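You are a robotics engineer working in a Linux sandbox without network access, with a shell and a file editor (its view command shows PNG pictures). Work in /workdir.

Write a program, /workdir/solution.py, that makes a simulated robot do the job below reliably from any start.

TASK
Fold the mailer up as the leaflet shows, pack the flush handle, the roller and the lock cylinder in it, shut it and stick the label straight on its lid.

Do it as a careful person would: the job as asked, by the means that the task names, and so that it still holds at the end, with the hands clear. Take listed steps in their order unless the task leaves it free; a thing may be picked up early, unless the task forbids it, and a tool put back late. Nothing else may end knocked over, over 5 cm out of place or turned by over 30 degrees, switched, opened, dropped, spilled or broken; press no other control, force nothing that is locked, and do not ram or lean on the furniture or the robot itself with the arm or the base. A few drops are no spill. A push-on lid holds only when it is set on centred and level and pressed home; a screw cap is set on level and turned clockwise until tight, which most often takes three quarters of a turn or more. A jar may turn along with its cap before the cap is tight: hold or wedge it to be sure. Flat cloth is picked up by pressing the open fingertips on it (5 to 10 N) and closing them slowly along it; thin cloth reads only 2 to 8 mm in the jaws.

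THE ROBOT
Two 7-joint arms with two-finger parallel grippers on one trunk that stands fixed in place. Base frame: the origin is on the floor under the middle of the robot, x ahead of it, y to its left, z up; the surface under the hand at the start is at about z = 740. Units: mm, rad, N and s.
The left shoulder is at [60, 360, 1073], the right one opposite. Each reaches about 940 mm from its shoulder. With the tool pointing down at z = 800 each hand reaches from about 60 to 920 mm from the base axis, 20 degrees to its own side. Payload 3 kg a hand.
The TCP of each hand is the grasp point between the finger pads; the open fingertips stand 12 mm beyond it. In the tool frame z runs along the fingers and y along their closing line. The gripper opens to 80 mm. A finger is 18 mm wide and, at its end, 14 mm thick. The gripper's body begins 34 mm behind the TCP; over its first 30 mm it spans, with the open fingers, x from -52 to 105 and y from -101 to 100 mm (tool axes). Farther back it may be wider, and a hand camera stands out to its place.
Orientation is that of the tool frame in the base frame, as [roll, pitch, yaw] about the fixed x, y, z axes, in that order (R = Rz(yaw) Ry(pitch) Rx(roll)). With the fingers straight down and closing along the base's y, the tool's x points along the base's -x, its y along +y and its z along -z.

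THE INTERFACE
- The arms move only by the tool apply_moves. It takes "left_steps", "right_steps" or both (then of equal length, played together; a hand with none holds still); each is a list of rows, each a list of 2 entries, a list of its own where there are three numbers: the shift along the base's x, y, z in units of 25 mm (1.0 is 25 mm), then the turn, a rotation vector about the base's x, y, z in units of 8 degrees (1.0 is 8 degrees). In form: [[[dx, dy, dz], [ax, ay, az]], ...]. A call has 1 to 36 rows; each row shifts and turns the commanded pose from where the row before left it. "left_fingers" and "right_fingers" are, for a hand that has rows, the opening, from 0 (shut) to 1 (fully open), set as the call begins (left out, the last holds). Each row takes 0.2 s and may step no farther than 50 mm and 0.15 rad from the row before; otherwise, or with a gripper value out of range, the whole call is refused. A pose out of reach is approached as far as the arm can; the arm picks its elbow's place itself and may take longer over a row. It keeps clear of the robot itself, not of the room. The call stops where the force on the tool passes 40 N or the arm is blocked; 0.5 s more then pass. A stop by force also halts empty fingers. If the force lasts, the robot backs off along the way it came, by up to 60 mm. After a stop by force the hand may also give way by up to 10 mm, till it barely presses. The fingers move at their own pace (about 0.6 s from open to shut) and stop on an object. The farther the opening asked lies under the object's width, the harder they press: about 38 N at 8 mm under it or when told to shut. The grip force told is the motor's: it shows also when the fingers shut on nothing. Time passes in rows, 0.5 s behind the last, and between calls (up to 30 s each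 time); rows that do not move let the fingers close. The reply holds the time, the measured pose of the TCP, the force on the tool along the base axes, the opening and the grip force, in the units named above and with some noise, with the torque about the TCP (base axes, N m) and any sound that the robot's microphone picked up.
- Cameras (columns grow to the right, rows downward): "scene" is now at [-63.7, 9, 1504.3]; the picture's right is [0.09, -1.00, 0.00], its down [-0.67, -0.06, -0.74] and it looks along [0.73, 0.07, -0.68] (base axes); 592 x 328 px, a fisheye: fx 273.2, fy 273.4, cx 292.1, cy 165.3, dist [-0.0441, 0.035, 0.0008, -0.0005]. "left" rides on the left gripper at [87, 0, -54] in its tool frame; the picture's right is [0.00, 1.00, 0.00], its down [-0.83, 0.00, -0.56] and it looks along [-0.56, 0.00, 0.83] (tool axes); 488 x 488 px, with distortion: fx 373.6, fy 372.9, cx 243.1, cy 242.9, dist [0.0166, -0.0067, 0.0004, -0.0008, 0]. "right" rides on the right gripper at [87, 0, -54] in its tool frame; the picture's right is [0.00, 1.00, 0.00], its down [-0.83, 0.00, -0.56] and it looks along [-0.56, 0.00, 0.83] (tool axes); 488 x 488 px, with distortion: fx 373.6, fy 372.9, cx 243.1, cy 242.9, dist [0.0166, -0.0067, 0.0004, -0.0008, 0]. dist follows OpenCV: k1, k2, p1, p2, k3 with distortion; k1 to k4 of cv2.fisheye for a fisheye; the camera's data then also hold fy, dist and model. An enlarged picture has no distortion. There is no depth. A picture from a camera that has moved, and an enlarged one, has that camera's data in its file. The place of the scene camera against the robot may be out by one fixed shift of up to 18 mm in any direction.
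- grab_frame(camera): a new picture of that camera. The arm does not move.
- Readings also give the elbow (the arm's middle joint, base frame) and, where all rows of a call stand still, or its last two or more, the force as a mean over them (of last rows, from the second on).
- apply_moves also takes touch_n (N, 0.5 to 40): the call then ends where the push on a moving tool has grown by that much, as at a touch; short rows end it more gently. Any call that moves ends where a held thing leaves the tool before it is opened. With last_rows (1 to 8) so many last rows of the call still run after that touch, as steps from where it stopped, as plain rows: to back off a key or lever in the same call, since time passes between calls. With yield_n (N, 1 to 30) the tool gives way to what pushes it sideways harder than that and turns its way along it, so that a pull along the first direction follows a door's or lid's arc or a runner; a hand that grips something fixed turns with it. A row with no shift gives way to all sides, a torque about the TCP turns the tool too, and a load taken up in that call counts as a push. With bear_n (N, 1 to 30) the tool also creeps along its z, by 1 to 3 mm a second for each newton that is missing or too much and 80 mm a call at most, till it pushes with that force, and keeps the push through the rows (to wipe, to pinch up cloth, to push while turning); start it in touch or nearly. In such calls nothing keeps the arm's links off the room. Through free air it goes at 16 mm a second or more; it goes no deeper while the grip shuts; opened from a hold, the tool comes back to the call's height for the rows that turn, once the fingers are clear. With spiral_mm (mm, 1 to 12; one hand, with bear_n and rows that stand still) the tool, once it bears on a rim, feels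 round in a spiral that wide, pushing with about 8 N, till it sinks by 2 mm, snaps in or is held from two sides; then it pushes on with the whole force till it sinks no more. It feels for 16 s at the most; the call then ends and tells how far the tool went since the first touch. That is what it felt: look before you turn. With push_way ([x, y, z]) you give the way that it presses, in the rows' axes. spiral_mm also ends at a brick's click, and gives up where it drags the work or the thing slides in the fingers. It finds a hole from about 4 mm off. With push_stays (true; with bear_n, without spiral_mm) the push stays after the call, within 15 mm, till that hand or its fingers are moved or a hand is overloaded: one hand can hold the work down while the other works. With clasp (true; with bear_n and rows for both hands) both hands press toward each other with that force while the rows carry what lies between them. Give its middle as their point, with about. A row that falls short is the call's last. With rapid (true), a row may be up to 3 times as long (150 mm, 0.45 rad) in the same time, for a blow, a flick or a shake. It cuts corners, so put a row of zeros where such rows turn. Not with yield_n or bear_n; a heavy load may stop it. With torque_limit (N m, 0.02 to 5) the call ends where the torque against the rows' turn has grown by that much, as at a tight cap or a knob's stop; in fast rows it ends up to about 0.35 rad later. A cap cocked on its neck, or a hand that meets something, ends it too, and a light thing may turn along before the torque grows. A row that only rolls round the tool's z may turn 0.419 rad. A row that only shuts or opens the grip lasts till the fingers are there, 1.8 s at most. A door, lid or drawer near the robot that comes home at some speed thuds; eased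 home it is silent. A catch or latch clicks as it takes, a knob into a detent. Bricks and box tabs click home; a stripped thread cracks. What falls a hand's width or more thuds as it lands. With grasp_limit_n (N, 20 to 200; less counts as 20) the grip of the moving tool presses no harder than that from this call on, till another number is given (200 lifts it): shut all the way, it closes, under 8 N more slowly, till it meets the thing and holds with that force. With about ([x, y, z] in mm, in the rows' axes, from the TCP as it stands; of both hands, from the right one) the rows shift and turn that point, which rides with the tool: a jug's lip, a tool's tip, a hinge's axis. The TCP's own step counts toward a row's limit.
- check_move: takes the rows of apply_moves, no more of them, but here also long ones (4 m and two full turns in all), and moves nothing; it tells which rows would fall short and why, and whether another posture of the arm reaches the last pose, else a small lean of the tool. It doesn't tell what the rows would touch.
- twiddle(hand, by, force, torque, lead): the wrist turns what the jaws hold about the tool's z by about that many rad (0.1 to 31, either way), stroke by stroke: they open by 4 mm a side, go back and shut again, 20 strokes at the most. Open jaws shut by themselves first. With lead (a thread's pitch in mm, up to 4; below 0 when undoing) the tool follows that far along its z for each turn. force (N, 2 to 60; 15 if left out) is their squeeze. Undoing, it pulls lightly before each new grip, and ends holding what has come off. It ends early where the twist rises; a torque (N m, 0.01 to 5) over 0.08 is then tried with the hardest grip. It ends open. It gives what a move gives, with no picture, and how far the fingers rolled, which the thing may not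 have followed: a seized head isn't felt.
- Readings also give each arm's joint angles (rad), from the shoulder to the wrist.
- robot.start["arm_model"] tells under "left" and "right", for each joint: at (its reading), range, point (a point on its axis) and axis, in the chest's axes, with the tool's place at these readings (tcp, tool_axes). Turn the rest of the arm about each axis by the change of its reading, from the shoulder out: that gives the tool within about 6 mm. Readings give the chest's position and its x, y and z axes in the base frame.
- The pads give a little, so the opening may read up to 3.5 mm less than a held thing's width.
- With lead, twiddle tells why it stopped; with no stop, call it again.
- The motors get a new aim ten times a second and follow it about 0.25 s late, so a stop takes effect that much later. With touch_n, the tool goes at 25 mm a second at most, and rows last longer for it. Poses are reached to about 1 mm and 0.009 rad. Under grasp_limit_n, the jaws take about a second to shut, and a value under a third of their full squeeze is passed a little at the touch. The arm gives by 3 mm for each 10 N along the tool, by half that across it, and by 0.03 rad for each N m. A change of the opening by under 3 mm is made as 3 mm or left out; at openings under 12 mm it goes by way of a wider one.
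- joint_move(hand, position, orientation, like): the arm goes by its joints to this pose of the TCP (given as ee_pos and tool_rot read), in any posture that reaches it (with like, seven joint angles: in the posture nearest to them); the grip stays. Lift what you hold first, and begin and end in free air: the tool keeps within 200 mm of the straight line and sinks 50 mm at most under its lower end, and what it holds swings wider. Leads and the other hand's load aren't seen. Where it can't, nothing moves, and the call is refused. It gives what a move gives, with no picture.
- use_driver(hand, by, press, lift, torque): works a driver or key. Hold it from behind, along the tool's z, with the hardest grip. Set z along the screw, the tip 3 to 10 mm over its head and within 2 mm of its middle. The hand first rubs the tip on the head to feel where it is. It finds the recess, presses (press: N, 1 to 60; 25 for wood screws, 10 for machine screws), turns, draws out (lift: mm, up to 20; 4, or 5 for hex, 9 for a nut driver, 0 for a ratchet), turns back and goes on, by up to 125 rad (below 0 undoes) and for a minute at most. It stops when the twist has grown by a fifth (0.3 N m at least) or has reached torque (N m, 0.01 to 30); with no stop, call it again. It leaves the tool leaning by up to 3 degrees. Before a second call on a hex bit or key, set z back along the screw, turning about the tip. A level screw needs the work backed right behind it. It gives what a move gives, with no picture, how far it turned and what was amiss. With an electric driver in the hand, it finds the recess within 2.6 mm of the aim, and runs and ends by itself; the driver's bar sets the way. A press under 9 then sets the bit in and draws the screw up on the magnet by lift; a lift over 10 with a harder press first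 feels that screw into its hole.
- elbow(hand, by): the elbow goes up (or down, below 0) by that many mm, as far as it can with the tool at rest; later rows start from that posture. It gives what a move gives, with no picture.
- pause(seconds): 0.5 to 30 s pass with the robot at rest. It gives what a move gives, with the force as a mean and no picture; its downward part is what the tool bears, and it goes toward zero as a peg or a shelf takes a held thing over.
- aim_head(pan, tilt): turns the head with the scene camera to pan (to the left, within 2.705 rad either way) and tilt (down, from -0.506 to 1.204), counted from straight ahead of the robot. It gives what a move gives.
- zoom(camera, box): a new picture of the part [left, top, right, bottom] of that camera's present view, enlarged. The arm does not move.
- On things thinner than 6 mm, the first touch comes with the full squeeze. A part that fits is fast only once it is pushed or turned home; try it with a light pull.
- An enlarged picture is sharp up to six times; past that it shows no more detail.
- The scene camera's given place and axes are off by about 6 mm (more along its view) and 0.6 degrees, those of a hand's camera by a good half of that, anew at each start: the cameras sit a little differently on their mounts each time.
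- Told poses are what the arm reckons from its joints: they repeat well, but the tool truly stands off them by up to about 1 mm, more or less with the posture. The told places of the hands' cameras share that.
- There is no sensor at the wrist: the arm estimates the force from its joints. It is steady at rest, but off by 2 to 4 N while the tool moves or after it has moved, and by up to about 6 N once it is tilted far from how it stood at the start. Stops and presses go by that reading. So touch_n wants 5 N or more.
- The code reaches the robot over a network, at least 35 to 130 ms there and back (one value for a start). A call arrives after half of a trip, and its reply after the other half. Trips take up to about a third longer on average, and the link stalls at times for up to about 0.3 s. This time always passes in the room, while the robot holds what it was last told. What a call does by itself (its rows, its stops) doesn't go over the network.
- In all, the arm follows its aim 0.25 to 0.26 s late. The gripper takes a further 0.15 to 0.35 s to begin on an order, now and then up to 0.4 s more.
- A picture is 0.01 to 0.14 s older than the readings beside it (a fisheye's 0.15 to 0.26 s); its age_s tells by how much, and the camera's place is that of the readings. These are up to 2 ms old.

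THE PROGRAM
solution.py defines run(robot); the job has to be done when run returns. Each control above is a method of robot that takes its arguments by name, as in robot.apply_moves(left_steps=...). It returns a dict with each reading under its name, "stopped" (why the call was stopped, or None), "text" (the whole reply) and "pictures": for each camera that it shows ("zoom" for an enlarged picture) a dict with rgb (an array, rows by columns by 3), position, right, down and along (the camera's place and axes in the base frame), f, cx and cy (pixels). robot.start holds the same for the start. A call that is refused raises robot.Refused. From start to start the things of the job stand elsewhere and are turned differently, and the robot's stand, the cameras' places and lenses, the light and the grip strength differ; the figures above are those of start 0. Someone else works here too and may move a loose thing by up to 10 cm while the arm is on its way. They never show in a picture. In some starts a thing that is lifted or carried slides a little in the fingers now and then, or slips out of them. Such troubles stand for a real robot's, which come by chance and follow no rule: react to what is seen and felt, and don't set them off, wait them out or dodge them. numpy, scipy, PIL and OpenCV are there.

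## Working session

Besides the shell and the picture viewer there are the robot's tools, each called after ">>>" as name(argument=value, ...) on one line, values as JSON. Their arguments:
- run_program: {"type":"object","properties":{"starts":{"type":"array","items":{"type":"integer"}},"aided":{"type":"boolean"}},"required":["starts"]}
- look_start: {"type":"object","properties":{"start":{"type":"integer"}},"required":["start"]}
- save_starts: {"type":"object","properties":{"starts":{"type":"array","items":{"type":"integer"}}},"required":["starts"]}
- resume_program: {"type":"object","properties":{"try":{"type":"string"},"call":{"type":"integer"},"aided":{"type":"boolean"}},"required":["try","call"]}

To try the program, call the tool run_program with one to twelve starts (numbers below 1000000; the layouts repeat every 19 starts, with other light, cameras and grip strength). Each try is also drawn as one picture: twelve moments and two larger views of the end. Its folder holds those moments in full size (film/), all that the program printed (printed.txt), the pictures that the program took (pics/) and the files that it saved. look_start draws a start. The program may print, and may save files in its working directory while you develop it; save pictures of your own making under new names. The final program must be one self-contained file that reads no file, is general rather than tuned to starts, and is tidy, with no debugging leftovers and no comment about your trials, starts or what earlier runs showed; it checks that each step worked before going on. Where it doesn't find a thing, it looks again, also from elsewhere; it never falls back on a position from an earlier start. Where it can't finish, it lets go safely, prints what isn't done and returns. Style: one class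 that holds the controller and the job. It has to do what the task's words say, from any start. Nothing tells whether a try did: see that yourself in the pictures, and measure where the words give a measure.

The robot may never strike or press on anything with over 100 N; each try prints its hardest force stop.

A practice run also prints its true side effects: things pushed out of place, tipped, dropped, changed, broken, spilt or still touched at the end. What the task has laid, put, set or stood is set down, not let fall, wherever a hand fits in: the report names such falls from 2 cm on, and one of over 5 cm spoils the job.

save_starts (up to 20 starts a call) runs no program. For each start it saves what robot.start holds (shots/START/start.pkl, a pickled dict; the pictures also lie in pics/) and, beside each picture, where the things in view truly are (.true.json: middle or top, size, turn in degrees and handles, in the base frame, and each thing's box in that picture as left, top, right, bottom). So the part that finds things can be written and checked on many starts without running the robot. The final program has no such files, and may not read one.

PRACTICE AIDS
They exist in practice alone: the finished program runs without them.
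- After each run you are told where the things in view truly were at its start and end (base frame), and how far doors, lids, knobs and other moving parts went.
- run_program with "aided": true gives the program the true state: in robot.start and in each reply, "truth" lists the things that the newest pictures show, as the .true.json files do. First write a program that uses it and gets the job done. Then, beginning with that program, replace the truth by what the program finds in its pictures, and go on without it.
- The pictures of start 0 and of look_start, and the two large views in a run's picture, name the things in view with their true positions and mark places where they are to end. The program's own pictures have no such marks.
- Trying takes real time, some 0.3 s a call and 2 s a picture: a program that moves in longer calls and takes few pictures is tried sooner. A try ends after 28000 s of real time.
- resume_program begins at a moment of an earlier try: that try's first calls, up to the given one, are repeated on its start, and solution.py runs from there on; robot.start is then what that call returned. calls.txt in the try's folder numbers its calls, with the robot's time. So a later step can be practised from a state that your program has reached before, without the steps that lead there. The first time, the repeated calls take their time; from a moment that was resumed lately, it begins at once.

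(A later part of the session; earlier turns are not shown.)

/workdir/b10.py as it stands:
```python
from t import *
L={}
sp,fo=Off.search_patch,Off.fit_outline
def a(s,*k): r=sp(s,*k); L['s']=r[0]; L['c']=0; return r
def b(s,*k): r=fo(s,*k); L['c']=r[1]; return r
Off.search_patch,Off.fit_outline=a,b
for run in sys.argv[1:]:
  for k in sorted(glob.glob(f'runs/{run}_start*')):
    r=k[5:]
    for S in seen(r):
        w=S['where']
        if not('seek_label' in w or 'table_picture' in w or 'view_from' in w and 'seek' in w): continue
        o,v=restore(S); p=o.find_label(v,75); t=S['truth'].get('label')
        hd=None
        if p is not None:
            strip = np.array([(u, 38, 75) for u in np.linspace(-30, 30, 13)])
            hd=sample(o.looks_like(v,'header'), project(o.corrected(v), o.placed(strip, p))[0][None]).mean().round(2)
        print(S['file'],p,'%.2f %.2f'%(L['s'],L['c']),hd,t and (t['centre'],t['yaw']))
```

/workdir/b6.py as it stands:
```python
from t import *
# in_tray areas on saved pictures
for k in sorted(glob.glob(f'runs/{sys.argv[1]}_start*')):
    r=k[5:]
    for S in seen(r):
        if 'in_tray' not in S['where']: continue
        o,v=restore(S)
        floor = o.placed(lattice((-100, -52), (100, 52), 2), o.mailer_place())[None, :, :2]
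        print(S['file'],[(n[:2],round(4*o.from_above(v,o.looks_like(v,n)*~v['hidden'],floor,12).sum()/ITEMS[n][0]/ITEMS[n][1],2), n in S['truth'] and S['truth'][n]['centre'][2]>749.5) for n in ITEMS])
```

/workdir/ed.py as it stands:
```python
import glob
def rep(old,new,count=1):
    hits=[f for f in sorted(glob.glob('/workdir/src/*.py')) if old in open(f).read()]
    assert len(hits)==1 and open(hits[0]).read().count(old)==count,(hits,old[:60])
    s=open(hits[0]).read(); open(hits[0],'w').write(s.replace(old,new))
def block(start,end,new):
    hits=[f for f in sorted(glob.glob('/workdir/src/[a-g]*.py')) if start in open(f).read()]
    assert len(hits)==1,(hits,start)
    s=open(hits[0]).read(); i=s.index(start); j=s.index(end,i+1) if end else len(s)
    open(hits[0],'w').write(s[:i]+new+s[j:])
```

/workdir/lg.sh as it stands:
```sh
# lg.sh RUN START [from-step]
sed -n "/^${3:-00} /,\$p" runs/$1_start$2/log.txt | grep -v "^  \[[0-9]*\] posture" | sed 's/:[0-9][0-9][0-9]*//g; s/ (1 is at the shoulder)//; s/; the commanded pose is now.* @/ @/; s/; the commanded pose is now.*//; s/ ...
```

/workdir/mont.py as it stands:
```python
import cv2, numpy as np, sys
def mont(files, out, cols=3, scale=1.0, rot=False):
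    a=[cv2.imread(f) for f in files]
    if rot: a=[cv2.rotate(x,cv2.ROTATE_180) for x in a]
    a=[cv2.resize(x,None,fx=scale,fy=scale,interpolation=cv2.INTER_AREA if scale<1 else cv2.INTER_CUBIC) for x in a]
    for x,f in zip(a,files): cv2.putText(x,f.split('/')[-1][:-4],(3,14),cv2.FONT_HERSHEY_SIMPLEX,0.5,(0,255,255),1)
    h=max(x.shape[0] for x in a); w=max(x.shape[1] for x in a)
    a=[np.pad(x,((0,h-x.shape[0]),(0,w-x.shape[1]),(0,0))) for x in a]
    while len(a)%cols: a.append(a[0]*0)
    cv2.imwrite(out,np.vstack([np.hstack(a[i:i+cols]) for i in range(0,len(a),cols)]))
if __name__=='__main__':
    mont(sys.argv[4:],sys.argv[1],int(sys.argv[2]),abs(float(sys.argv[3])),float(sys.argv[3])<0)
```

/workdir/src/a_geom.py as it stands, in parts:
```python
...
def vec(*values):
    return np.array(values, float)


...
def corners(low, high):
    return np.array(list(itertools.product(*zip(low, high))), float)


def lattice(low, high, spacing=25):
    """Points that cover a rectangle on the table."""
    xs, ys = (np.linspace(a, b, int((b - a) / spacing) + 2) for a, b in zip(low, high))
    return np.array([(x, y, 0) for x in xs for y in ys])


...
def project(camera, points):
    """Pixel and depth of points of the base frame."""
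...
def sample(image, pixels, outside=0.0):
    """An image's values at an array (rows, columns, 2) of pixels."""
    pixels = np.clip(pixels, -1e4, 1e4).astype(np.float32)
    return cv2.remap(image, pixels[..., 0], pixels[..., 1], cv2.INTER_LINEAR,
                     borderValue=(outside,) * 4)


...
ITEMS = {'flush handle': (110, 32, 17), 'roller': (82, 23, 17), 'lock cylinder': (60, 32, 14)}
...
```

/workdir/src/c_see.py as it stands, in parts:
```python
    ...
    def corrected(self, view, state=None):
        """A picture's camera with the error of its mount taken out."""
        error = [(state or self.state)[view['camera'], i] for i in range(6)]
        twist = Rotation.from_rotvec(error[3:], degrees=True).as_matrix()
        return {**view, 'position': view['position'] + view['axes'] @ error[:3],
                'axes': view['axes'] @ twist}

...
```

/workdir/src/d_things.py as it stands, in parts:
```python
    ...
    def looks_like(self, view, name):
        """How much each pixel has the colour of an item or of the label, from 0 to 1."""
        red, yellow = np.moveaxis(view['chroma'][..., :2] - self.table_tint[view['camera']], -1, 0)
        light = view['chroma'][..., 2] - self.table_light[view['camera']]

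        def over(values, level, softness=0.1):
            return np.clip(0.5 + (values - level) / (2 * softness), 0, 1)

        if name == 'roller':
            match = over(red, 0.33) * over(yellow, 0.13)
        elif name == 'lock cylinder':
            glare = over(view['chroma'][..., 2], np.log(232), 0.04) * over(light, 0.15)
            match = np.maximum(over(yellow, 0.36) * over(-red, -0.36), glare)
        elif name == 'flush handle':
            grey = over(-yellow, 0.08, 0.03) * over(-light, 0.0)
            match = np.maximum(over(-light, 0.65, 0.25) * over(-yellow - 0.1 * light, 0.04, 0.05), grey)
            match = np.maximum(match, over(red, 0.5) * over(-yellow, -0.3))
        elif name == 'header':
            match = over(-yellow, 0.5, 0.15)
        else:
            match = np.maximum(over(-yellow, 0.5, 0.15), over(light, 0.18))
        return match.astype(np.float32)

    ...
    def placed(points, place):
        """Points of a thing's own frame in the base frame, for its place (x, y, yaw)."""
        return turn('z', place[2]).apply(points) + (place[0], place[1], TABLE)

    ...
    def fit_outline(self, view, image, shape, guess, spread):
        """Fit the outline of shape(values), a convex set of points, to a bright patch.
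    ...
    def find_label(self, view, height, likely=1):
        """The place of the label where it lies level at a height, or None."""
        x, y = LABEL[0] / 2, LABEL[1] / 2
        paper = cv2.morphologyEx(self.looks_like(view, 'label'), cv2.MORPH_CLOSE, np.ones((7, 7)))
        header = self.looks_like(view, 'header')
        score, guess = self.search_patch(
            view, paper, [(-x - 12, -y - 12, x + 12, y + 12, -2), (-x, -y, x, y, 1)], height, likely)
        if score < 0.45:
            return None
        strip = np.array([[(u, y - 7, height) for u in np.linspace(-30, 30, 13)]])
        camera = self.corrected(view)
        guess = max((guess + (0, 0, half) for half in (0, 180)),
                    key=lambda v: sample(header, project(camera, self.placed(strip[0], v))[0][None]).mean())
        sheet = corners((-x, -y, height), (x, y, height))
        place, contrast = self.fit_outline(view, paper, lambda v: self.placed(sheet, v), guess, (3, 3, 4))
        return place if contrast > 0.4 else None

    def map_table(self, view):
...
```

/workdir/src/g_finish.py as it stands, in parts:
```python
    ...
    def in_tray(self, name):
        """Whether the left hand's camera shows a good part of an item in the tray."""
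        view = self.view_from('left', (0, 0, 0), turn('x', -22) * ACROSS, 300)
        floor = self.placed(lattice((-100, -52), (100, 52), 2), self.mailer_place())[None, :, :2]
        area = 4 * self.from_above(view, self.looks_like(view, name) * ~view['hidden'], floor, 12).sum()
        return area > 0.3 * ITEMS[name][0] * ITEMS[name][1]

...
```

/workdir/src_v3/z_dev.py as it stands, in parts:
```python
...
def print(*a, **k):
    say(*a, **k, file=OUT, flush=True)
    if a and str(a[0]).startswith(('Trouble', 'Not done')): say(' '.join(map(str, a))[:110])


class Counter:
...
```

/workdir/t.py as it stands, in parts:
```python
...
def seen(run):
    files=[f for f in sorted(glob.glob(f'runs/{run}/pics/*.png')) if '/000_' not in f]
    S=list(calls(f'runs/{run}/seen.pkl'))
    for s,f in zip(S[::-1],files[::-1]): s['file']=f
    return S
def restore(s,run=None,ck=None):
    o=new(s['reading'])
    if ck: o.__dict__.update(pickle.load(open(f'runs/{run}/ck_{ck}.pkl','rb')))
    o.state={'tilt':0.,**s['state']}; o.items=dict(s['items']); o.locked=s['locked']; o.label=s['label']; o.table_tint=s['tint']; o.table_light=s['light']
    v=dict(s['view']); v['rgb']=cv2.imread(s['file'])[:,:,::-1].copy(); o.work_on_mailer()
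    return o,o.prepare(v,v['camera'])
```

```bash
cd /workdir && python3 - <<'E' 2>&1 | cut -c1-170
exec(open('b10.py').read().replace("for run in sys.argv[1:]:","for run in ['091']:").replace("glob.glob(f'runs/{run}_start*')","['runs/091_start32','runs/091_start31','runs/091_start34']").replace("        print(S['file']","        if p is None and t and t['tilt']==0 or p is not None and (not t or np.linalg.norm(p[:2]-t['centre'][:2])>8) or 'right' in S['file']: print(S['file']"))
E
python3 mont.py v/a.png 4 0.6 runs/091_start20/pics/429_left.png runs/091_start24/pics/452_left.png runs/091_start26/pics/471_left.png runs/091_start19/pics/574_left.png; sh lg.sh 091 20 16 | head -8;  sh lg.sh 091 24 16 | head -8; sh lg.sh 091 26 16 | head -8
```

```text
runs/091_start31/pics/593_zoom.png None 0.51 0.37 None ([429.0, -385.0, 815.0], -90.0)
runs/091_start31/pics/596_right.png [ 429.16 -384.06  269.66] 0.85 0.86 0.17 ([429.0, -385.0, 815.0], -90.0)
runs/091_start31/pics/612_right.png None 0.35 0.00 None ([410.0, -326.0, 1013.0], -22.0)
runs/091_start31/pics/616_right.png None 0.31 0.00 None ([657.0, -331.0, 1012.0], -79.0)
runs/091_start31/pics/620_right.png None 0.31 0.00 None ([465.0, -6.0, 1012.0], -39.0)
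runs/091_start31/pics/628_right.png None 0.34 0.00 None ([419.0, -330.0, 1012.0], -76.0)
runs/091_start31/pics/632_right.png None 0.31 0.00 None ([654.0, -330.0, 1012.0], -74.0)
runs/091_start31/pics/636_right.png None 0.34 0.00 None ([467.0, -6.0, 1012.0], -51.0)
runs/091_start31/pics/644_right.png None 0.35 0.00 None ([422.0, -333.0, 1012.0], -85.0)
runs/091_start31/pics/648_right.png None 0.31 0.00 None ([655.0, -331.0, 1012.0], -75.0)
runs/091_start31/pics/652_right.png None 0.34 0.00 None ([465.0, -13.0, 1012.0], -48.0)
runs/091_start32/pics/026_zoom.png [ 683.51 -107.09   79.68] 0.52 0.44 0.0 ([405.0, -416.0, 815.0], -93.0)
runs/091_start32/pics/125_zoom.png [ 683.74 -106.92   79.52] 0.52 0.43 0.0 ([405.0, -416.0, 815.0], -93.0)
runs/091_start32/pics/129_zoom.png [ 683.74 -106.85   79.35] 0.52 0.43 0.0 ([405.0, -416.0, 815.0], -93.0)
16 packing the flush handle @374 t=834 cpu=21
  [374] aside flush handle [279.  242.6  55.9] [308. 245.  60.] 35
  [376] suit left 0.27 True [304. 279. 839.] pick < set_aside
  [378] locate flush handle [276.1 246.6  55.6] changed 5 err [-0.9  3.6] -0
  [382] locate flush handle [278.7 242.5  55.8] changed inf err [ 1.7 -0.5] -0
  [383] suit left 0.26 True [304. 279. 839.] pick < set_aside
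  [385] locate flush handle [276.2 247.   55.6] changed 5 err [-0.8  4. ] -0
  [393] ease left 0.33 [ 2.2  0.7 -1.   3.   0.5  0.2 -1.4] carry < set_aside < pack
16 packing the flush handle @400 t=864 cpu=21
  [405] locate flush handle [602.3 268.3   0.5] changed inf err [-0.7 -1.7] 0
  [412] locate flush handle [602.4 268.3   0.5] changed inf err [-0.6 -1.7] 1
  [415] locate flush handle [603.8 272.8  -3.9] changed 5 err [0.8 2.8] -4
  [431] in_tray flush handle True (array([-33.9,   8.6,  11. ]), 0, 0)
  [433] look 0.88 moved[ 0.1  0.5 -0.5] err[ 0.1 -0.3  0.5]  
17 packing the roller @433 t=910 cpu=23
  [452] in_tray roller True (array([67.3, 10.8, 11. ]), 0, 89)
16 packing the flush handle @416 t=872 cpu=23
  [423] locate flush handle [736.1 294.7 150.5] changed inf err [ 0.1 -0.3] 1
  [430] locate flush handle [736.  294.6 150.9] changed inf err [ 0.  -0.4] 1
  [443] STOP stopped in row 7 (left hand): the force on the tool changed by as much as was asked; the c @ set_down < pack
        l p[-54.   5.  39.] e[ -0.5  -0.5 -47.6] F[ 1. -0.  2.] o31.8 q[-0.8  1.   1.2  2.4 -1.7  0.9 -0. ]
  [449] in_tray flush handle True (array([-32.7,   6.9,  11. ]), 0, -1)
  [451] look 0.87 moved[-1.6  0.1 -0.5] err[ 1.7 -0.3  0.6]  
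17 packing the roller @451 t=924 cpu=25
```

View /workdir/v/a.png

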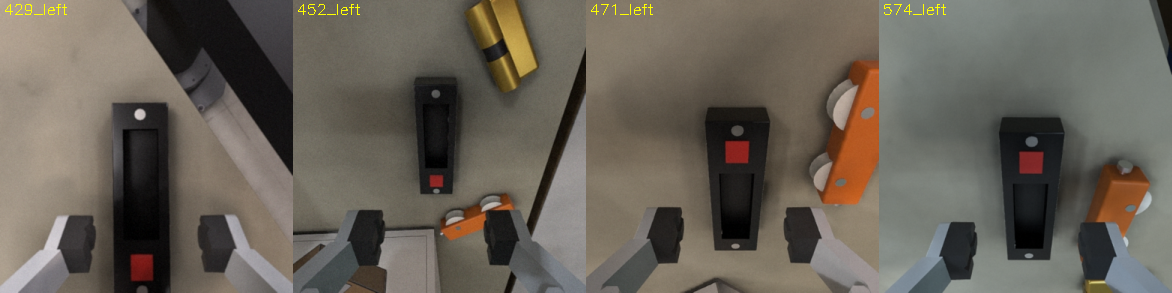

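```bash
cd /workdir && cat b4.py; python3 b4.py 091_start20:429:"flush handle" 091_start24:452:"flush handle" 091_start26:471:"flush handle" 091_start19:574:"flush handle"
```

```text
from t import *
ims=[]
for a in sys.argv[1:]:
    run,f,name=a.split(':'); name=[n for n in ITEMS if n.startswith(name)][0]
    S=[s for s in seen(run) if s['file'].split('/')[-1]>=f and s['view']['camera']=='left'][0]
    o,v=restore(S); t=S['truth'][name]; L,W,H=ITEMS[name]
    im=v['rgb'][:,:,::-1].copy()
    box=corners((-L/2,-W/2,0),(L/2,W/2,H))
    P=project(o.corrected(v),o.placed(box,(*t['centre'][:2],t['yaw'])))[0]
    for p in P: cv2.circle(im,(int(p[0]),int(p[1])),2,(255,0,0),-1)
    q=o.find_item(v,name,np.linalg.norm(MAP-t['centre'][:2],axis=-1)<130)
    if q is not None:
        for p in project(o.corrected(v),o.placed(box,q))[0]: cv2.circle(im,(int(p[0]),int(p[1])),2,(0,0,255),-1)
    m=cv2.cvtColor(np.uint8(255*o.looks_like(v,name)),cv2.COLOR_GRAY2BGR); m[v['hidden'],0]=128
    c=P.mean(0).astype(int).clip(170,318)
    ims.append(np.vstack([x[c[1]-170:c[1]+170,c[0]-170:c[0]+170] for x in (im,m)]))
cv2.imwrite('v/a.png',np.hstack(ims))
```

View /workdir/v/a.png

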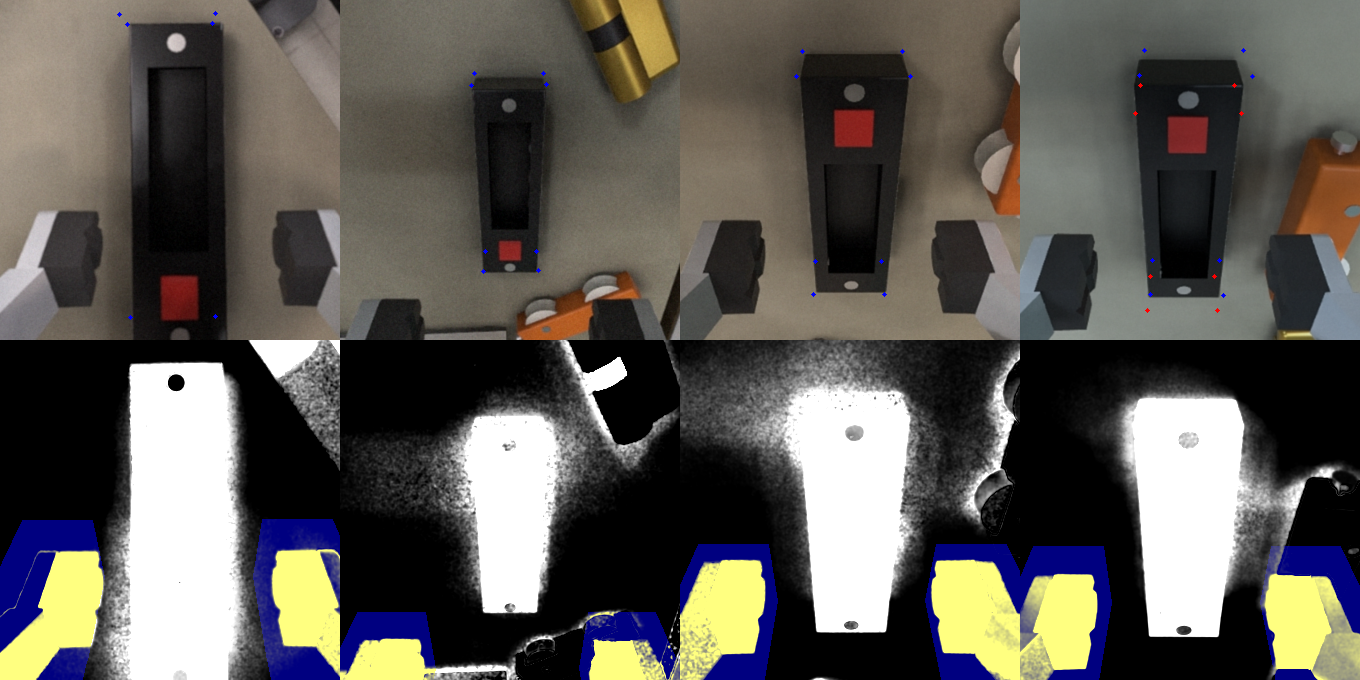

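```bash
cd /workdir && cat > b11.py <<'E'
from t import *
import collections
for run in sys.argv[1:]:
  for k in sorted(glob.glob(f'runs/{run}_start*')):
    r=k[5:]; cnt=collections.Counter()
    for S in seen(r):
        w=S['where']; cam=S['view']['camera']; t=S['truth'].get('flush handle')
        if not t or not(('locate' in w and cam=='left') or 'table_picture' in w or 'in_tray' in w) or S['label'] is None: continue
        c=vec(*t['centre']); tray=c[2]>749.5
        if cam=='left' and not tray and np.linalg.norm(c[:2]-S['reading']['left_ee_pos'][:2])>40: continue
        if tray!=('in_tray' in w): continue
        cnt[cam,tray]+=1
        if cnt[cam,tray]>(2 if cam=='left' and not tray else 1): continue
        o,v=restore(S); pl=(*c[:2],t['yaw'])
        top=o.placed(lattice((-50,-12),(50,12),3)+(0,0,17+3*tray),pl); ring=o.placed(np.concatenate([lattice((-50,s*24),(50,s*24+.1),3) for s in (-1,1)]),pl)
        out=[]
        for P in (top,ring):
            px=project(o.corrected(v),P)[0][None]; ch=sample(v['chroma'],px)[0]; ok=sample(np.uint8(~v['hidden']),px)[0]>0
            ch=ch[ok]-(*o.table_tint[cam],o.table_light[cam])
            out.append('l%s y%s'%(np.percentile(ch[:,2],(10,50,85)).round(1),np.percentile(ch[:,1],(15,85)).round(2)) if len(ch) else '-')
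        print(S['file'][5:],'T' if tray else ' ',*out)
E
python3 b11.py 090 091 | cut -c1-130
```

```text
090_start0/pics/026_zoom.png   l[-2.3 -1.5 -0.9] y[-0.11 -0.04] l[-0.3 -0.2 -0.2] y[-0.01  0.  ]
090_start0/pics/031_left.png   l[-2.1 -1.5 -1.3] y[-0.12 -0.08] l[-0.6 -0.3 -0.2] y[0.01 0.04]
090_start0/pics/034_left.png   l[-3.2 -1.5 -1.3] y[-0.11 -0.05] l[-0.8 -0.5 -0.3] y[0.01 0.04]
090_start1/pics/026_zoom.png   l[-2.1 -1.4 -1.1] y[-0.13 -0.08] l[-0.6 -0.2 -0.1] y[-0.03  0.  ]
090_start10/pics/026_zoom.png   l[-3.1 -1.5 -1.1] y[-0.12  0.02] l[-3.1 -0.5 -0.1] y[-0.09  0.  ]
090_start11/pics/026_zoom.png   l[-2.9 -1.6 -1.3] y[-0.13 -0.06] l[-1.7 -0.3 -0.2] y[-0.03  0.01]
090_start11/pics/033_left.png   l[-2.1 -1.3 -1. ] y[-0.16 -0.1 ] l[-0.4 -0.2 -0.1] y[-0.    0.02]
090_start11/pics/035_left.png   l[-3.2 -1.5 -1.2] y[-0.16 -0.07] l[-0.6 -0.4 -0.2] y[0.   0.02]
090_start2/pics/026_zoom.png   l[-3.  -1.4 -1. ] y[-0.13 -0.03] l[-2.6 -0.6 -0.1] y[-0.07 -0.  ]
090_start2/pics/032_left.png   l[-1.6 -0.8 -0.2] y[-0.16 -0.13] l[-0.3 -0.3 -0.2] y[0.   0.02]
090_start2/pics/034_left.png   l[-2.9 -1.4 -1. ] y[-0.16 -0.09] l[-0.5 -0.4 -0.3] y[-0.01  0.03]
090_start3/pics/031_zoom.png   l[-2.1 -1.5 -1. ] y[-0.15 -0.06] l[-0.5 -0.3 -0.2] y[-0.01  0.01]
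090_start3/pics/037_left.png   l[-3.  -1.7 -0.8] y[-0.13 -0.1 ] l[-0.5 -0.4 -0.3] y[-0.01  0.01]
090_start3/pics/039_left.png   l[-3.3 -1.1 -0.3] y[-0.15 -0.1 ] l[-0.4 -0.3 -0.2] y[-0.02  0.01]
090_start4/pics/026_zoom.png   l[-2.9 -1.5 -1.2] y[-0.15 -0.05] l[-2.2 -0.4 -0.2] y[-0.1  0. ]
090_start4/pics/033_left.png   l[-1.6 -0.9 -0.3] y[-0.18 -0.14] l[-0.4 -0.2 -0.2] y[-0.01  0.02]
090_start4/pics/035_left.png   l[-3.4 -1.5 -1.3] y[-0.16 -0.1 ] l[-0.8 -0.5 -0.4] y[-0.01  0.02]
090_start4/pics/506_left.png T l[-2.3 -1.7 -1.2] y[-0.14 -0.11] l[-1.3 -1.  -0.9] y[0.04 0.15]
090_start5/pics/026_zoom.png   l[-2.3 -1.5 -1.1] y[-0.14 -0.03] l[-0.3 -0.2 -0.2] y[-0.02  0.  ]
090_start5/pics/031_left.png   l[-2.1 -1.6 -1.3] y[-0.13 -0.08] l[-0.6 -0.4 -0.3] y[0.01 0.04]
090_start5/pics/034_left.png   l[-3.1 -1.6 -1.3] y[-0.11 -0.05] l[-0.7 -0.5 -0.3] y[0.01 0.05]
090_start6/pics/026_zoom.png   l[-1.9 -1.3 -0.9] y[-0.13 -0.08] l[-0.3 -0.2 -0.2] y[-0.    0.01]
090_start6/pics/069_left.png   l[-1.8 -1.3 -1.1] y[-0.14 -0.09] l[-0.4 -0.3 -0.1] y[-0.01  0.02]
090_start6/pics/071_left.png   l[-2.9 -1.5 -1.1] y[-0.14 -0.08] l[-0.6 -0.4 -0.3] y[-0.    0.03]
090_start7/pics/026_zoom.png   l[-2.4 -1.5 -1.2] y[-0.1  -0.04] l[-0.4 -0.2 -0.1] y[-0.01  0.02]
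090_start8/pics/026_zoom.png   l[-3.  -1.5 -1. ] y[-0.13 -0.03] l[-1.4 -0.4 -0.2] y[-0.02 -0.01]
090_start8/pics/033_left.png   l[-2.2 -1.3 -1. ] y[-0.17 -0.11] l[-0.4 -0.2 -0.1] y[-0.01  0.01]
090_start8/pics/035_left.png   l[-3.2 -1.7 -1.4] y[-0.16 -0.08] l[-0.6 -0.4 -0.2] y[-0.02  0.01]
090_start8/pics/497_left.png T l[-2.2 -1.3 -1. ] y[-0.15 -0.09] l[-1.  -0.7 -0.6] y[0.08 0.16]
090_start9/pics/026_zoom.png   l[-2.6 -1.5 -1.2] y[-0.15 -0.07] l[-1.5 -0.3 -0.1] y[-0.07 -0.01]
090_start9/pics/033_left.png   l[-2.7 -1.7 -1.3] y[-0.16 -0.12] l[-0.6 -0.3 -0.2] y[-0.01  0.01]
090_start9/pics/035_left.png   l[-3.4 -1.7 -1.1] y[-0.17 -0.12] l[-0.9 -0.4 -0.3] y[-0.02  0.01]
091_start19/pics/026_zoom.png   l[-2.4 -1.5 -1. ] y[-0.13 -0.06] l[-0.3 -0.1 -0.1] y[-0.01 -0.  ]
091_start19/pics/032_left.png   l[-2.4 -1.5 -1.3] y[-0.13 -0.09] l[-0.7 -0.3 -0.2] y[-0.    0.04]
091_start19/pics/034_left.png   l[-3.1 -1.5 -1.2] y[-0.12 -0.06] l[-0.9 -0.4 -0.3] y[-0.    0.06]
091_start19/pics/588_left.png T l[-2.4 -1.4 -1.1] y[-0.17 -0.11] l[-1.3 -0.8 -0.7] y[0.07 0.17]
091_start20/pics/026_zoom.png   l[-2.2 -1.5 -1.2] y[-0.15 -0.11] l[-0.4 -0.2 -0.2] y[-0.02  0.  ]
091_start20/pics/429_left.png   l[-2.9 -2.1 -1.2] y[-0.17 -0.07] l[-0.8 -0.7 -0.3] y[-0.02  0.01]
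091_start20/pics/436_left.png   l[-2.9 -1.9 -1.2] y[-0.17 -0.07] l[-0.8 -0.7 -0.3] y[-0.02  0.01]
091_start20/pics/471_left.png T l[-2.  -1.3 -0.9] y[-0.15 -0.11] l[-0.9 -0.8 -0.7] y[0.1  0.17]
091_start21/pics/026_zoom.png   l[-3.1 -1.5 -1.1] y[-0.13 -0.02] l[-2.3 -0.7 -0.2] y[-0.05  0.  ]
091_start21/pics/032_left.png   l[-1.6 -0.7 -0.1] y[-0.14 -0.12] l[-0.5 -0.3 -0.2] y[-0.    0.01]
091_start21/pics/034_left.png   l[-3.3 -1.5 -0.8] y[-0.14 -0.11] l[-0.6 -0.4 -0.3] y[-0.    0.01]
091_start21/pics/489_left.png T l[-2.4 -1.2 -0.7] y[-0.13 -0.11] l[-1.  -0.7 -0.6] y[0.07 0.13]
091_start22/pics/026_zoom.png   l[-2.1 -1.5 -1.1] y[-0.13 -0.08] l[-0.4 -0.2 -0.2] y[-0.    0.01]
091_start22/pics/033_left.png   l[-2.3 -1.4 -1.2] y[-0.16 -0.08] l[-0.4 -0.3 -0.3] y[-0.01  0.01]
091_start22/pics/035_left.png   l[-3.  -1.5 -1.2] y[-0.15 -0.06] l[-0.5 -0.4 -0.3] y[-0.01  0.01]
091_start22/pics/509_left.png T l[-2.2 -1.3 -0.8] y[-0.16 -0.08] l[-1.  -0.8 -0.7] y[0.12 0.18]
091_start23/pics/026_zoom.png   l[-2.9 -1.4 -1. ] y[-0.13 -0.02] l[-1.9 -0.5 -0.2] y[-0.05 -0.01]
091_start23/pics/032_left.png   l[-1.7 -0.8 -0.3] y[-0.19 -0.13] l[-0.5 -0.3 -0.2] y[-0.01  0.01]
091_start23/pics/034_left.png   l[-2.9 -1.3 -1. ] y[-0.16 -0.1 ] l[-0.7 -0.3 -0.2] y[-0.01  0.01]
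091_start24/pics/026_zoom.png   l[-2.4 -1.5 -1.1] y[-0.14 -0.07] l[-0.3 -0.2 -0.2] y[-0.03 -0.01]
091_start24/pics/032_left.png   l[-2.4 -1.6 -1.4] y[-0.16 -0.07] l[-0.6 -0.5 -0.3] y[-0.01  0.04]
091_start24/pics/034_left.png   l[-3.1 -1.7 -1.4] y[-0.14 -0.05] l[-0.8 -0.7 -0.4] y[-0.01  0.08]
091_start24/pics/481_left.png T l[-2.7 -1.8 -1.3] y[-0.18 -0.09] l[-1.4 -1.1 -1. ] y[0.09 0.18]
091_start26/pics/026_zoom.png   l[-2.3 -1.5 -1.1] y[-0.11 -0.05] l[-0.3 -0.2 -0.1] y[-0.    0.01]
091_start26/pics/031_left.png   l[-2.5 -1.7 -1.5] y[-0.14 -0.07] l[-0.8 -0.5 -0.4] y[0.01 0.03]
091_start26/pics/034_left.png   l[-3.3 -1.8 -1.5] y[-0.13 -0.06] l[-1.2 -0.6 -0.5] y[0.01 0.03]
091_start26/pics/500_left.png T l[-1.7 -1.  -0.6] y[-0.14 -0.12] l[-1.2 -0.9 -0.8] y[0.06 0.14]
091_start28/pics/026_zoom.png   l[-2.6 -1.6 -1.2] y[-0.13 -0.07] l[-0.8 -0.2 -0.1] y[-0.03 -0.  ]
091_start28/pics/032_left.png   l[-2.2 -1.5 -1.4] y[-0.14 -0.1 ] l[-0.4 -0.4 -0.3] y[0.01 0.02]
091_start28/pics/034_left.png   l[-3.2 -1.5 -1.3] y[-0.14 -0.09] l[-0.6 -0.4 -0.3] y[0.   0.02]
091_start28/pics/495_left.png T l[-1.8 -1.3 -0.8] y[-0.13 -0.11] l[-0.9 -0.7 -0.6] y[0.06 0.15]
091_start29/pics/026_zoom.png   l[-3.3 -1.7 -1.2] y[-0.13 -0.01] l[-3.2 -0.6 -0.2] y[-0.09  0.01]
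091_start31/pics/026_zoom.png   l[-3.  -1.5 -1.2] y[-0.17 -0.07] l[-2.7 -0.6 -0.1] y[-0.12  0.01]
091_start31/pics/049_left.png   l[-1.6 -0.7 -0.1] y[-0.17 -0.14] l[-0.3 -0.2 -0.1] y[-0.    0.02]
091_start31/pics/051_left.png   l[-2.9 -1.3 -0.9] y[-0.16 -0.08] l[-0.4 -0.3 -0.2] y[-0.01  0.02]
091_start31/pics/494_left.png T l[-2.  -1.4 -1. ] y[-0.16 -0.09] l[-1.1 -0.8 -0.7] y[0.12 0.18]
091_start32/pics/026_zoom.png   l[-2.4 -1.6 -0.9] y[-0.11 -0.02] l[-0.4 -0.2 -0.1] y[-0.    0.02]
091_start32/pics/495_left.png   l[-2.8 -1.6 -1.5] y[-0.12 -0.08] l[-0.8 -0.6 -0.4] y[0.   0.03]
091_start32/pics/497_left.png   l[-3.3 -1.6 -1.3] y[-0.11 -0.06] l[-1.  -0.6 -0.4] y[0.01 0.03]
091_start32/pics/511_left.png T l[-2.4 -1.2 -0.9] y[-0.14 -0.11] l[-1.1 -0.9 -0.7] y[0.07 0.16]
091_start34/pics/026_zoom.png   l[-3.  -1.5 -1.1] y[-0.1  -0.04] l[-2.9 -0.5 -0. ] y[-0.08  0.01]
091_start34/pics/423_left.png   l[-2.5 -1.2 -0.9] y[-0.15 -0.1 ] l[-0.4 -0.2 -0.1] y[-0.    0.02]
091_start34/pics/425_left.png   l[-3.  -1.5 -1.3] y[-0.15 -0.07] l[-0.7 -0.3 -0.2] y[0.   0.03]
091_start34/pics/439_left.png T l[-1.3 -0.6 -0.3] y[-0.15 -0.12] l[-0.8 -0.5 -0.3] y[0.01 0.15]
```

```bash
cd /workdir && python3 - <<'E'
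from ed import *
rep("match = np.maximum(over(-light, 0.65, 0.25) * over(-yellow - 0.1 * light, 0.04, 0.05), grey)","match = np.maximum(over(-light - 8 * yellow, 1.25, 0.3), grey)")
rep("""        strip = np.array([[(u, y - 7, height) for u in np.linspace(-30, 30, 13)]])
        camera = self.corrected(view)
        guess = max((guess + (0, 0, half) for half in (0, 180)),
                    key=lambda v: sample(header, project(camera, self.placed(strip[0], v))[0][None]).mean())
        sheet = corners((-x, -y, height), (x, y, height))
        place, contrast = self.fit_outline(view, paper, lambda v: self.placed(sheet, v), guess, (3, 3, 4))
        return place if contrast > 0.4 else None
""","""        sheet, strip = (points + (0, 0, height) for points in (lattice((-x, -y), (x, y)), lattice((-30, 20), (30, 42), 3)))
        place, contrast = self.fit_outline(view, paper, lambda v: self.placed(sheet, v), guess, (3, 3, 4))
        printed, half = max((sample(header, project(self.corrected(view), self.placed(strip, place + (0, 0, half)))[0][None]).mean(), half)
                            for half in (0, 180))
        return place + (0, 0, half) if contrast > 0.4 and printed > 0.05 else None
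""")
E
python3 b5.py 091 090 2>&1 | cut -c1-150 | grep -v roller; python3 b6.py 091 | cut -c1-150 | head -40
cat > b10.py <<'E'
from t import *
for run in sys.argv[1:]:
  for k in sorted(glob.glob(f'runs/{run}_start*')):
    r=k[5:]; c=0
    for S in seen(r):
        w=S['where']
        if not('label_on_lid' in w or 'table_picture' in w or 'view_from' in w and 'seek' in w): continue
        c+=1
        t=S['truth'].get('label'); H=60.5 if t and t['centre'][2]<805 else 75
        if c>1 and H==75 and 'right' not in S['file']: continue
        o,v=restore(S); p=o.find_label(v,H)
        hd=None
        if p is not None:
            hd=[sample(o.looks_like(v,'header'), project(o.corrected(v), o.placed(lattice((-30, a), (30, b), 3)+(0,0,H), p))[0][None]).mean().round(2) for a,b in ((20,42),(-42,-20))]
        if t and t['tilt']<9: print(S['file'],p,hd,t and (t['centre'],t['yaw']))
E
python3 b10.py 091 090 | cut -c1-150
```

```text
('flush handle', 'left', np.False_) 77 none 0 rms [4.18 1.14 0.42] max [11.26  3.08  0.96]
('flush handle', 'scene', np.False_) 24 none 0 rms [5.28 3.53 4.13] max [9.21 7.62 9.52]
('lock cylinder', 'left', np.False_) 83 none 0 rms [1.21 2.36 1.03] max [2.86 3.93 6.77]
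('lock cylinder', 'scene', np.False_) 24 none 0 rms [1.96 1.88 0.8 ] max [5.14 3.94 2.36]
('runs/091_start19/pics/026_zoom.png', 'flush handle', array([-6.13, -0.37,  3.77]))
('runs/091_start19/pics/032_left.png', 'flush handle', array([-6.67,  1.9 ,  0.39]))
('runs/091_start19/pics/045_left.png', 'flush handle', array([-7.92,  2.79,  0.33]))
('runs/091_start21/pics/026_zoom.png', 'flush handle', array([2.97, 7.62, 0.42]))
('runs/091_start23/pics/026_zoom.png', 'flush handle', array([5.8 , 2.74, 8.25]))
('runs/091_start26/pics/026_zoom.png', 'flush handle', array([-9.07, -1.2 ,  4.58]))
('runs/091_start26/pics/031_left.png', 'flush handle', array([-6.22,  0.73,  0.4 ]))
('runs/091_start34/pics/026_zoom.png', 'flush handle', array([-5.24,  4.84, -9.52]))
('runs/091_start34/pics/423_left.png', 'flush handle', array([-8.02, -0.11, -0.59]))
('runs/091_start34/pics/425_left.png', 'flush handle', array([-11.26,   0.16,  -0.4 ]))
('runs/090_start0/pics/026_zoom.png', 'flush handle', array([-8.31,  0.24,  4.81]))
('runs/090_start0/pics/031_left.png', 'flush handle', array([-6.91,  0.68,  0.3 ]))
('runs/090_start0/pics/045_left.png', 'flush handle', array([-7.7 ,  0.87, -0.23]))
('runs/090_start0/pics/061_left.png', 'lock cylinder', array([-0.28, -0.66, -6.77]))
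('runs/090_start10/pics/026_zoom.png', 'flush handle', array([-2.15, -7.5 ,  1.42]))
('runs/090_start11/pics/026_zoom.png', 'flush handle', array([6.81, 3.42, 7.05]))
('runs/090_start2/pics/026_zoom.png', 'flush handle', array([4.44, 6.54, 1.71]))
('runs/090_start2/pics/047_left.png', 'flush handle', array([ 7.69, -0.31, -0.07]))
('runs/090_start5/pics/026_zoom.png', 'flush handle', array([8.59, 1.56, 4.39]))
('runs/090_start5/pics/031_left.png', 'flush handle', array([ 7.59, -0.34,  0.6 ]))
('runs/090_start5/pics/034_left.png', 'flush handle', array([ 7.78, -0.53,  0.48]))
('runs/090_start5/pics/045_left.png', 'flush handle', array([ 7.3 , -0.62,  0.63]))
('runs/090_start6/pics/026_zoom.png', 'flush handle', array([ 6.21, -0.33,  2.84]))
('runs/090_start6/pics/082_left.png', 'flush handle', array([8.03, 0.35, 0.05]))
('runs/090_start7/pics/026_zoom.png', 'flush handle', array([-9.21, -0.25,  3.54]))
('runs/090_start8/pics/026_zoom.png', 'flush handle', array([-3.09,  0.54, -7.67]))
('runs/090_start8/pics/048_left.png', 'flush handle', array([ 6.67,  0.35, -0.25]))
('runs/090_start9/pics/048_left.png', 'flush handle', array([-7.06, -0.46, -0.34]))
('flush handle', 'left', np.False_) [ 2.  2.  3.  2.  2.  3.  3. -2. -2. -1. -1. -0.  0.  0.  0.  0. -0. -0. -0.  1.  1.  1. -0. -0. -0. -0. -0.  1.  
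  0.  1. -0.  0.  1. -0.  0.  0.  0. -1. -0.  0.  0.  0. -0. -1. -1.  2.  1.  0. -1. -1.  0.  1.  2. -2. -2. -0.]
('lock cylinder', 'left', np.False_) [ 2.  3.  3.  3.  3.  1.  2.  2.  2.  3.  2.  3.  3.  2.  3. -0. -0.  1.  1.  1.  2.  2.  3.  1.  1.  1.  1.  1. 
  1. -1.  2.  2.  2.  2.  3.  3.  4.  3.  3.  3.  2.  3.  4.  3.  3.  3.  2.  3.  3.  3.  2.  2.  2. -2. -2. -1.  2.  2.  2.  3.  4.  2.]
 4. 3. 3. 3. 5. 5. 5. 4. 4. 5. 4. 3. 3. 4. 4. 5.]
runs/091_start19/pics/588_left.png [('fl', np.float32(1.08), True), ('ro', np.float32(0.11), False), ('lo', np.float32(0.06), False)]
runs/091_start19/pics/610_left.png [('fl', np.float32(1.2), True), ('ro', np.float32(1.24), True), ('lo', np.float32(0.08), False)]
runs/091_start19/pics/631_left.png [('fl', np.float32(1.23), True), ('ro', np.float32(1.33), True), ('lo', np.float32(1.07), True)]
runs/091_start20/pics/471_left.png [('fl', np.float32(1.01), True), ('ro', np.float32(0.18), False), ('lo', np.float32(0.12), False)]
runs/091_start20/pics/494_left.png [('fl', np.float32(1.1), True), ('ro', np.float32(1.26), True), ('lo', np.float32(0.08), False)]
runs/091_start20/pics/516_left.png [('fl', np.float32(1.17), True), ('ro', np.float32(1.43), True), ('lo', np.float32(1.09), True)]
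runs/091_start21/pics/489_left.png [('fl', np.float32(1.04), True), ('ro', np.float32(0.14), False), ('lo', np.float32(0.04), False)]
runs/091_start21/pics/511_left.png [('fl', np.float32(1.15), True), ('ro', np.float32(1.28), True), ('lo', np.float32(0.08), False)]
runs/091_start21/pics/536_left.png [('fl', np.float32(1.15), True), ('ro', np.float32(1.5), True), ('lo', np.float32(1.05), True)]
runs/091_start22/pics/509_left.png [('fl', np.float32(1.01), True), ('ro', np.float32(0.17), False), ('lo', np.float32(0.09), False)]
runs/091_start22/pics/531_left.png [('fl', np.float32(1.14), True), ('ro', np.float32(1.4), True), ('lo', np.float32(0.11), False)]
runs/091_start22/pics/552_left.png [('fl', np.float32(1.18), True), ('ro', np.float32(1.53), True), ('lo', np.float32(1.1), True)]
runs/091_start24/pics/481_left.png [('fl', np.float32(1.14), True), ('ro', np.float32(0.22), False), ('lo', np.float32(0.14), False)]
runs/091_start24/pics/503_left.png [('fl', np.float32(1.3), True), ('ro', np.float32(1.46), True), ('lo', np.float32(0.15), False)]
runs/091_start24/pics/524_left.png [('fl', np.float32(1.3), True), ('ro', np.float32(1.57), True), ('lo', np.float32(1.13), True)]
runs/091_start26/pics/500_left.png [('fl', np.float32(1.04), True), ('ro', np.float32(0.18), False), ('lo', np.float32(0.06), False)]
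runs/091_start26/pics/522_left.png [('fl', np.float32(1.14), True), ('ro', np.float32(1.32), True), ('lo', np.float32(0.09), False)]
runs/091_start26/pics/543_left.png [('fl', np.float32(1.18), True), ('ro', np.float32(1.53), True), ('lo', np.float32(1.06), True)]
runs/091_start28/pics/495_left.png [('fl', np.float32(1.02), True), ('ro', np.float32(0.13), False), ('lo', np.float32(0.06), False)]
runs/091_start28/pics/732_left.png [('fl', np.float32(1.16), True), ('ro', np.float32(1.27), True), ('lo', np.float32(0.09), False)]
runs/091_start28/pics/755_left.png [('fl', np.float32(1.13), True), ('ro', np.float32(1.34), True), ('lo', np.float32(1.07), True)]
runs/091_start31/pics/494_left.png [('fl', np.float32(1.02), True), ('ro', np.float32(0.26), False), ('lo', np.float32(0.12), False)]
runs/091_start31/pics/515_left.png [('fl', np.float32(1.15), True), ('ro', np.float32(1.49), True), ('lo', np.float32(0.13), False)]
runs/091_start31/pics/537_left.png [('fl', np.float32(1.2), True), ('ro', np.float32(1.76), True), ('lo', np.float32(1.16), True)]
runs/091_start32/pics/511_left.png [('fl', np.float32(1.04), True), ('ro', np.float32(0.19), False), ('lo', np.float32(0.08), False)]
runs/091_start32/pics/561_left.png [('fl', np.float32(1.17), True), ('ro', np.float32(1.37), True), ('lo', np.float32(0.1), False)]
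runs/091_start32/pics/587_left.png [('fl', np.float32(1.16), True), ('ro', np.float32(1.49), True), ('lo', np.float32(1.05), True)]
runs/091_start34/pics/439_left.png [('fl', np.float32(0.93), True), ('ro', np.float32(0.12), False), ('lo', np.float32(0.08), False)]
runs/091_start34/pics/461_left.png [('fl', np.float32(1.06), True), ('ro', np.float32(1.31), True), ('lo', np.float32(0.09), False)]
runs/091_start34/pics/483_left.png [('fl', np.float32(1.11), True), ('ro', np.float32(1.51), True), ('lo', np.float32(1.03), True)]
runs/091_start19/pics/022_zoom.png [ 360.32 -404.65  263.76] [np.float32(0.1), np.float32(0.0)] ([359.0, -407.0, 815.0], -96.0)
runs/091_start20/pics/022_zoom.png [ 479.35 -367.66  277.92] [np.float32(0.09), np.float32(0.0)] ([480.0, -371.0, 815.0], -82.0)
runs/091_start21/pics/022_zoom.png [ 641.26 -452.9   271.49] [np.float32(0.06), np.float32(0.0)] ([644.0, -455.0, 815.0], -88.0)
runs/091_start22/pics/022_zoom.png [ 354.69 -404.4   274.01] [np.float32(0.08), np.float32(0.0)] ([354.0, -407.0, 815.0], -86.0)
runs/091_start23/pics/022_zoom.png [ 497.9  -427.23  300.2 ] [np.float32(0.07), np.float32(0.0)] ([499.0, -429.0, 815.0], -59.0)
runs/091_start24/pics/022_zoom.png [ 474.07 -419.26  299.78] [np.float32(0.09), np.float32(0.0)] ([473.0, -422.0, 815.0], -61.0)
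runs/091_start26/pics/022_zoom.png [ 602.78 -315.14  262.44] [np.float32(0.06), np.float32(0.0)] ([602.0, -318.0, 815.0], -97.0)
runs/091_start26/pics/622_zoom.png [498.99  83.19 280.33] [np.float32(0.12), np.float32(0.0)] ([499.0, 84.0, 800.0], -80.0)
runs/091_start26/pics/624_zoom.png [499.17  83.17 280.31] [np.float32(0.11), np.float32(0.0)] ([499.0, 84.0, 800.0], -80.0)
runs/091_start28/pics/022_zoom.png [ 399.77 -529.14  242.78] [np.float32(0.12), np.float32(0.0)] ([399.0, -534.0, 815.0], -117.0)
runs/091_start29/pics/022_zoom.png [ 657.2  -438.9   264.69] [np.float32(0.07), np.float32(0.0)] ([656.0, -441.0, 815.0], -95.0)
runs/091_start31/pics/022_zoom.png [ 428.6  -381.82  269.55] [np.float32(0.1), np.float32(0.0)] ([429.0, -385.0, 815.0], -90.0)
runs/091_start31/pics/596_right.png [ 429.19 -384.07  269.56] [np.float32(0.18), np.float32(0.0)] ([429.0, -385.0, 815.0], -90.0)
runs/091_start32/pics/022_zoom.png [ 405.55 -413.76  266.69] [np.float32(0.08), np.float32(0.0)] ([405.0, -416.0, 815.0], -93.0)
runs/091_start34/pics/022_zoom.png [ 574.84 -396.42  250.18] [np.float32(0.08), np.float32(0.0)] ([575.0, -399.0, 815.0], -109.0)
runs/090_start0/pics/022_zoom.png [ 359.71 -403.65  263.22] [np.float32(0.08), np.float32(0.0)] ([359.0, -407.0, 815.0], -96.0)
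runs/090_start1/pics/022_zoom.png [ 480.51 -368.1   277.57] [np.float32(0.12), np.float32(0.0)] ([480.0, -371.0, 815.0], -82.0)
runs/090_start10/pics/022_zoom.png [ 657.91 -437.02  264.24] [np.float32(0.08), np.float32(0.0)] ([656.0, -441.0, 815.0], -95.0)
runs/090_start11/pics/022_zoom.png [ 414.31 -524.36  288.98] [np.float32(0.13), np.float32(0.0)] ([414.0, -530.0, 815.0], -71.0)
runs/090_start2/pics/022_zoom.png [ 641.82 -452.88  271.37] [np.float32(0.05), np.float32(0.0)] ([644.0, -455.0, 815.0], -88.0)
runs/090_start3/pics/022_zoom.png None None ([354.0, -407.0, 815.0], -86.0)
runs/090_start3/pics/027_right.png [ 355.55 -406.62  273.86] [np.float32(0.1), np.float32(0.0)] ([354.0, -407.0, 815.0], -86.0)
runs/090_start3/pics/073_right.png [ 355.24 -406.78  273.93] [np.float32(0.1), np.float32(0.0)] ([354.0, -407.0, 815.0], -86.0)
runs/090_start3/pics/095_right.png [ 355.16 -406.93  273.9 ] [np.float32(0.1), np.float32(0.0)] ([354.0, -407.0, 815.0], -86.0)
runs/090_start3/pics/118_right.png [ 355.35 -407.03  273.88] [np.float32(0.1), np.float32(0.0)] ([354.0, -407.0, 815.0], -86.0)
runs/090_start4/pics/022_zoom.png [ 498.97 -426.76  300.28] [np.float32(0.1), np.float32(0.0)] ([499.0, -428.0, 815.0], -59.0)
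runs/090_start5/pics/022_zoom.png [ 474.83 -419.75  299.75] [np.float32(0.09), np.float32(0.0)] ([473.0, -422.0, 815.0], -61.0)
runs/090_start6/pics/022_zoom.png [ 477.98 -469.6   242.29] [np.float32(0.07), np.float32(0.0)] ([478.0, -473.0, 815.0], -118.0)
runs/090_start7/pics/022_zoom.png [ 602.07 -315.62  262.26] [np.float32(0.09), np.float32(0.0)] ([602.0, -318.0, 815.0], -97.0)
runs/090_start8/pics/022_zoom.png [ 608.54 -494.55  278.86] [np.float32(0.09), np.float32(0.0)] ([609.0, -498.0, 815.0], -80.0)
runs/090_start9/pics/022_zoom.png [ 399.64 -531.64  241.98] [np.float32(0.1), np.float32(0.0)] ([399.0, -534.0, 815.0], -117.0)
```

```bash
cd /workdir && python3 - <<'E'
from ed import *
rep("over(-light - 8 * yellow, 1.25, 0.3)","over(-light - 3 * yellow, 0.95, 0.3)")
rep("return area > 0.3 * ITEMS","return area > 0.5 * ITEMS")
E
python3 b5.py 091 090 2>&1 | cut -c1-150 | grep -v roller | grep handle; python3 b6.py 091 | cut -c1-150 | grep "False.*False" | sed 's/np.float32//g'
python3 - <<'E'
from t import *
ims=[]
for r,f in (('091_start21','022'),('091_start28','022'),('091_start31','596'),('091_start26','622')):
    S=[s for s in seen(r) if f+'_' in s['file']][0]; o,v=restore(S); t=S['truth']['label']
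    H=t['centre'][2]-740; p=o.find_label(v,H)
    g=np.stack(np.meshgrid(np.arange(-50,50,.4),np.arange(60,-60,-.4)),-1); P=o.placed(np.dstack([g,np.full(g.shape[:2],H)]).reshape(-1,3),p).reshape(*g.shape[:2],3)
    px=project(o.corrected(v),P)[0]
    ims.append(np.vstack([sample(v['rgb'],px)[:,:,::-1],cv2.cvtColor(np.uint8(255*sample(o.looks_like(v,'header'),px)),cv2.COLOR_GRAY2BGR)]))
cv2.imwrite('v/a.png',np.hstack(ims))
E
```

```text
('flush handle', 'left', np.False_) 77 none 0 rms [2.81 1.16 0.38] max [11.31  3.11  0.95]
('flush handle', 'scene', np.False_) 24 none 0 rms [1.52 1.94 1.27] max [2.56 3.97 2.45]
('runs/091_start19/pics/574_left.png', 'flush handle', array([-11.31,   1.54,   0.51]))
('runs/091_start34/pics/423_left.png', 'flush handle', array([-7.97, -0.08, -0.53]))
('flush handle', 'left', np.False_) [ 2.  2.  3.  2.  2.  3.  3. -2. -2. -1. -1. -0.  0.  0.  1.  0. -0. -0. -0.  1.  1.  1. -0. -0.  0. -0. -0.  1.  
runs/091_start19/pics/588_left.png [('fl', (1.63), True), ('ro', (0.11), False), ('lo', (0.06), False)]
runs/091_start20/pics/471_left.png [('fl', (1.62), True), ('ro', (0.18), False), ('lo', (0.12), False)]
runs/091_start21/pics/489_left.png [('fl', (1.64), True), ('ro', (0.14), False), ('lo', (0.04), False)]
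runs/091_start22/pics/509_left.png [('fl', (1.42), True), ('ro', (0.17), False), ('lo', (0.09), False)]
runs/091_start24/pics/481_left.png [('fl', (2.01), True), ('ro', (0.22), False), ('lo', (0.14), False)]
runs/091_start26/pics/500_left.png [('fl', (2.04), True), ('ro', (0.18), False), ('lo', (0.06), False)]
runs/091_start28/pics/495_left.png [('fl', (1.47), True), ('ro', (0.13), False), ('lo', (0.06), False)]
runs/091_start31/pics/494_left.png [('fl', (1.56), True), ('ro', (0.26), False), ('lo', (0.12), False)]
runs/091_start32/pics/511_left.png [('fl', (1.54), True), ('ro', (0.19), False), ('lo', (0.08), False)]
runs/091_start34/pics/439_left.png [('fl', (1.06), True), ('ro', (0.12), False), ('lo', (0.08), False)]
```

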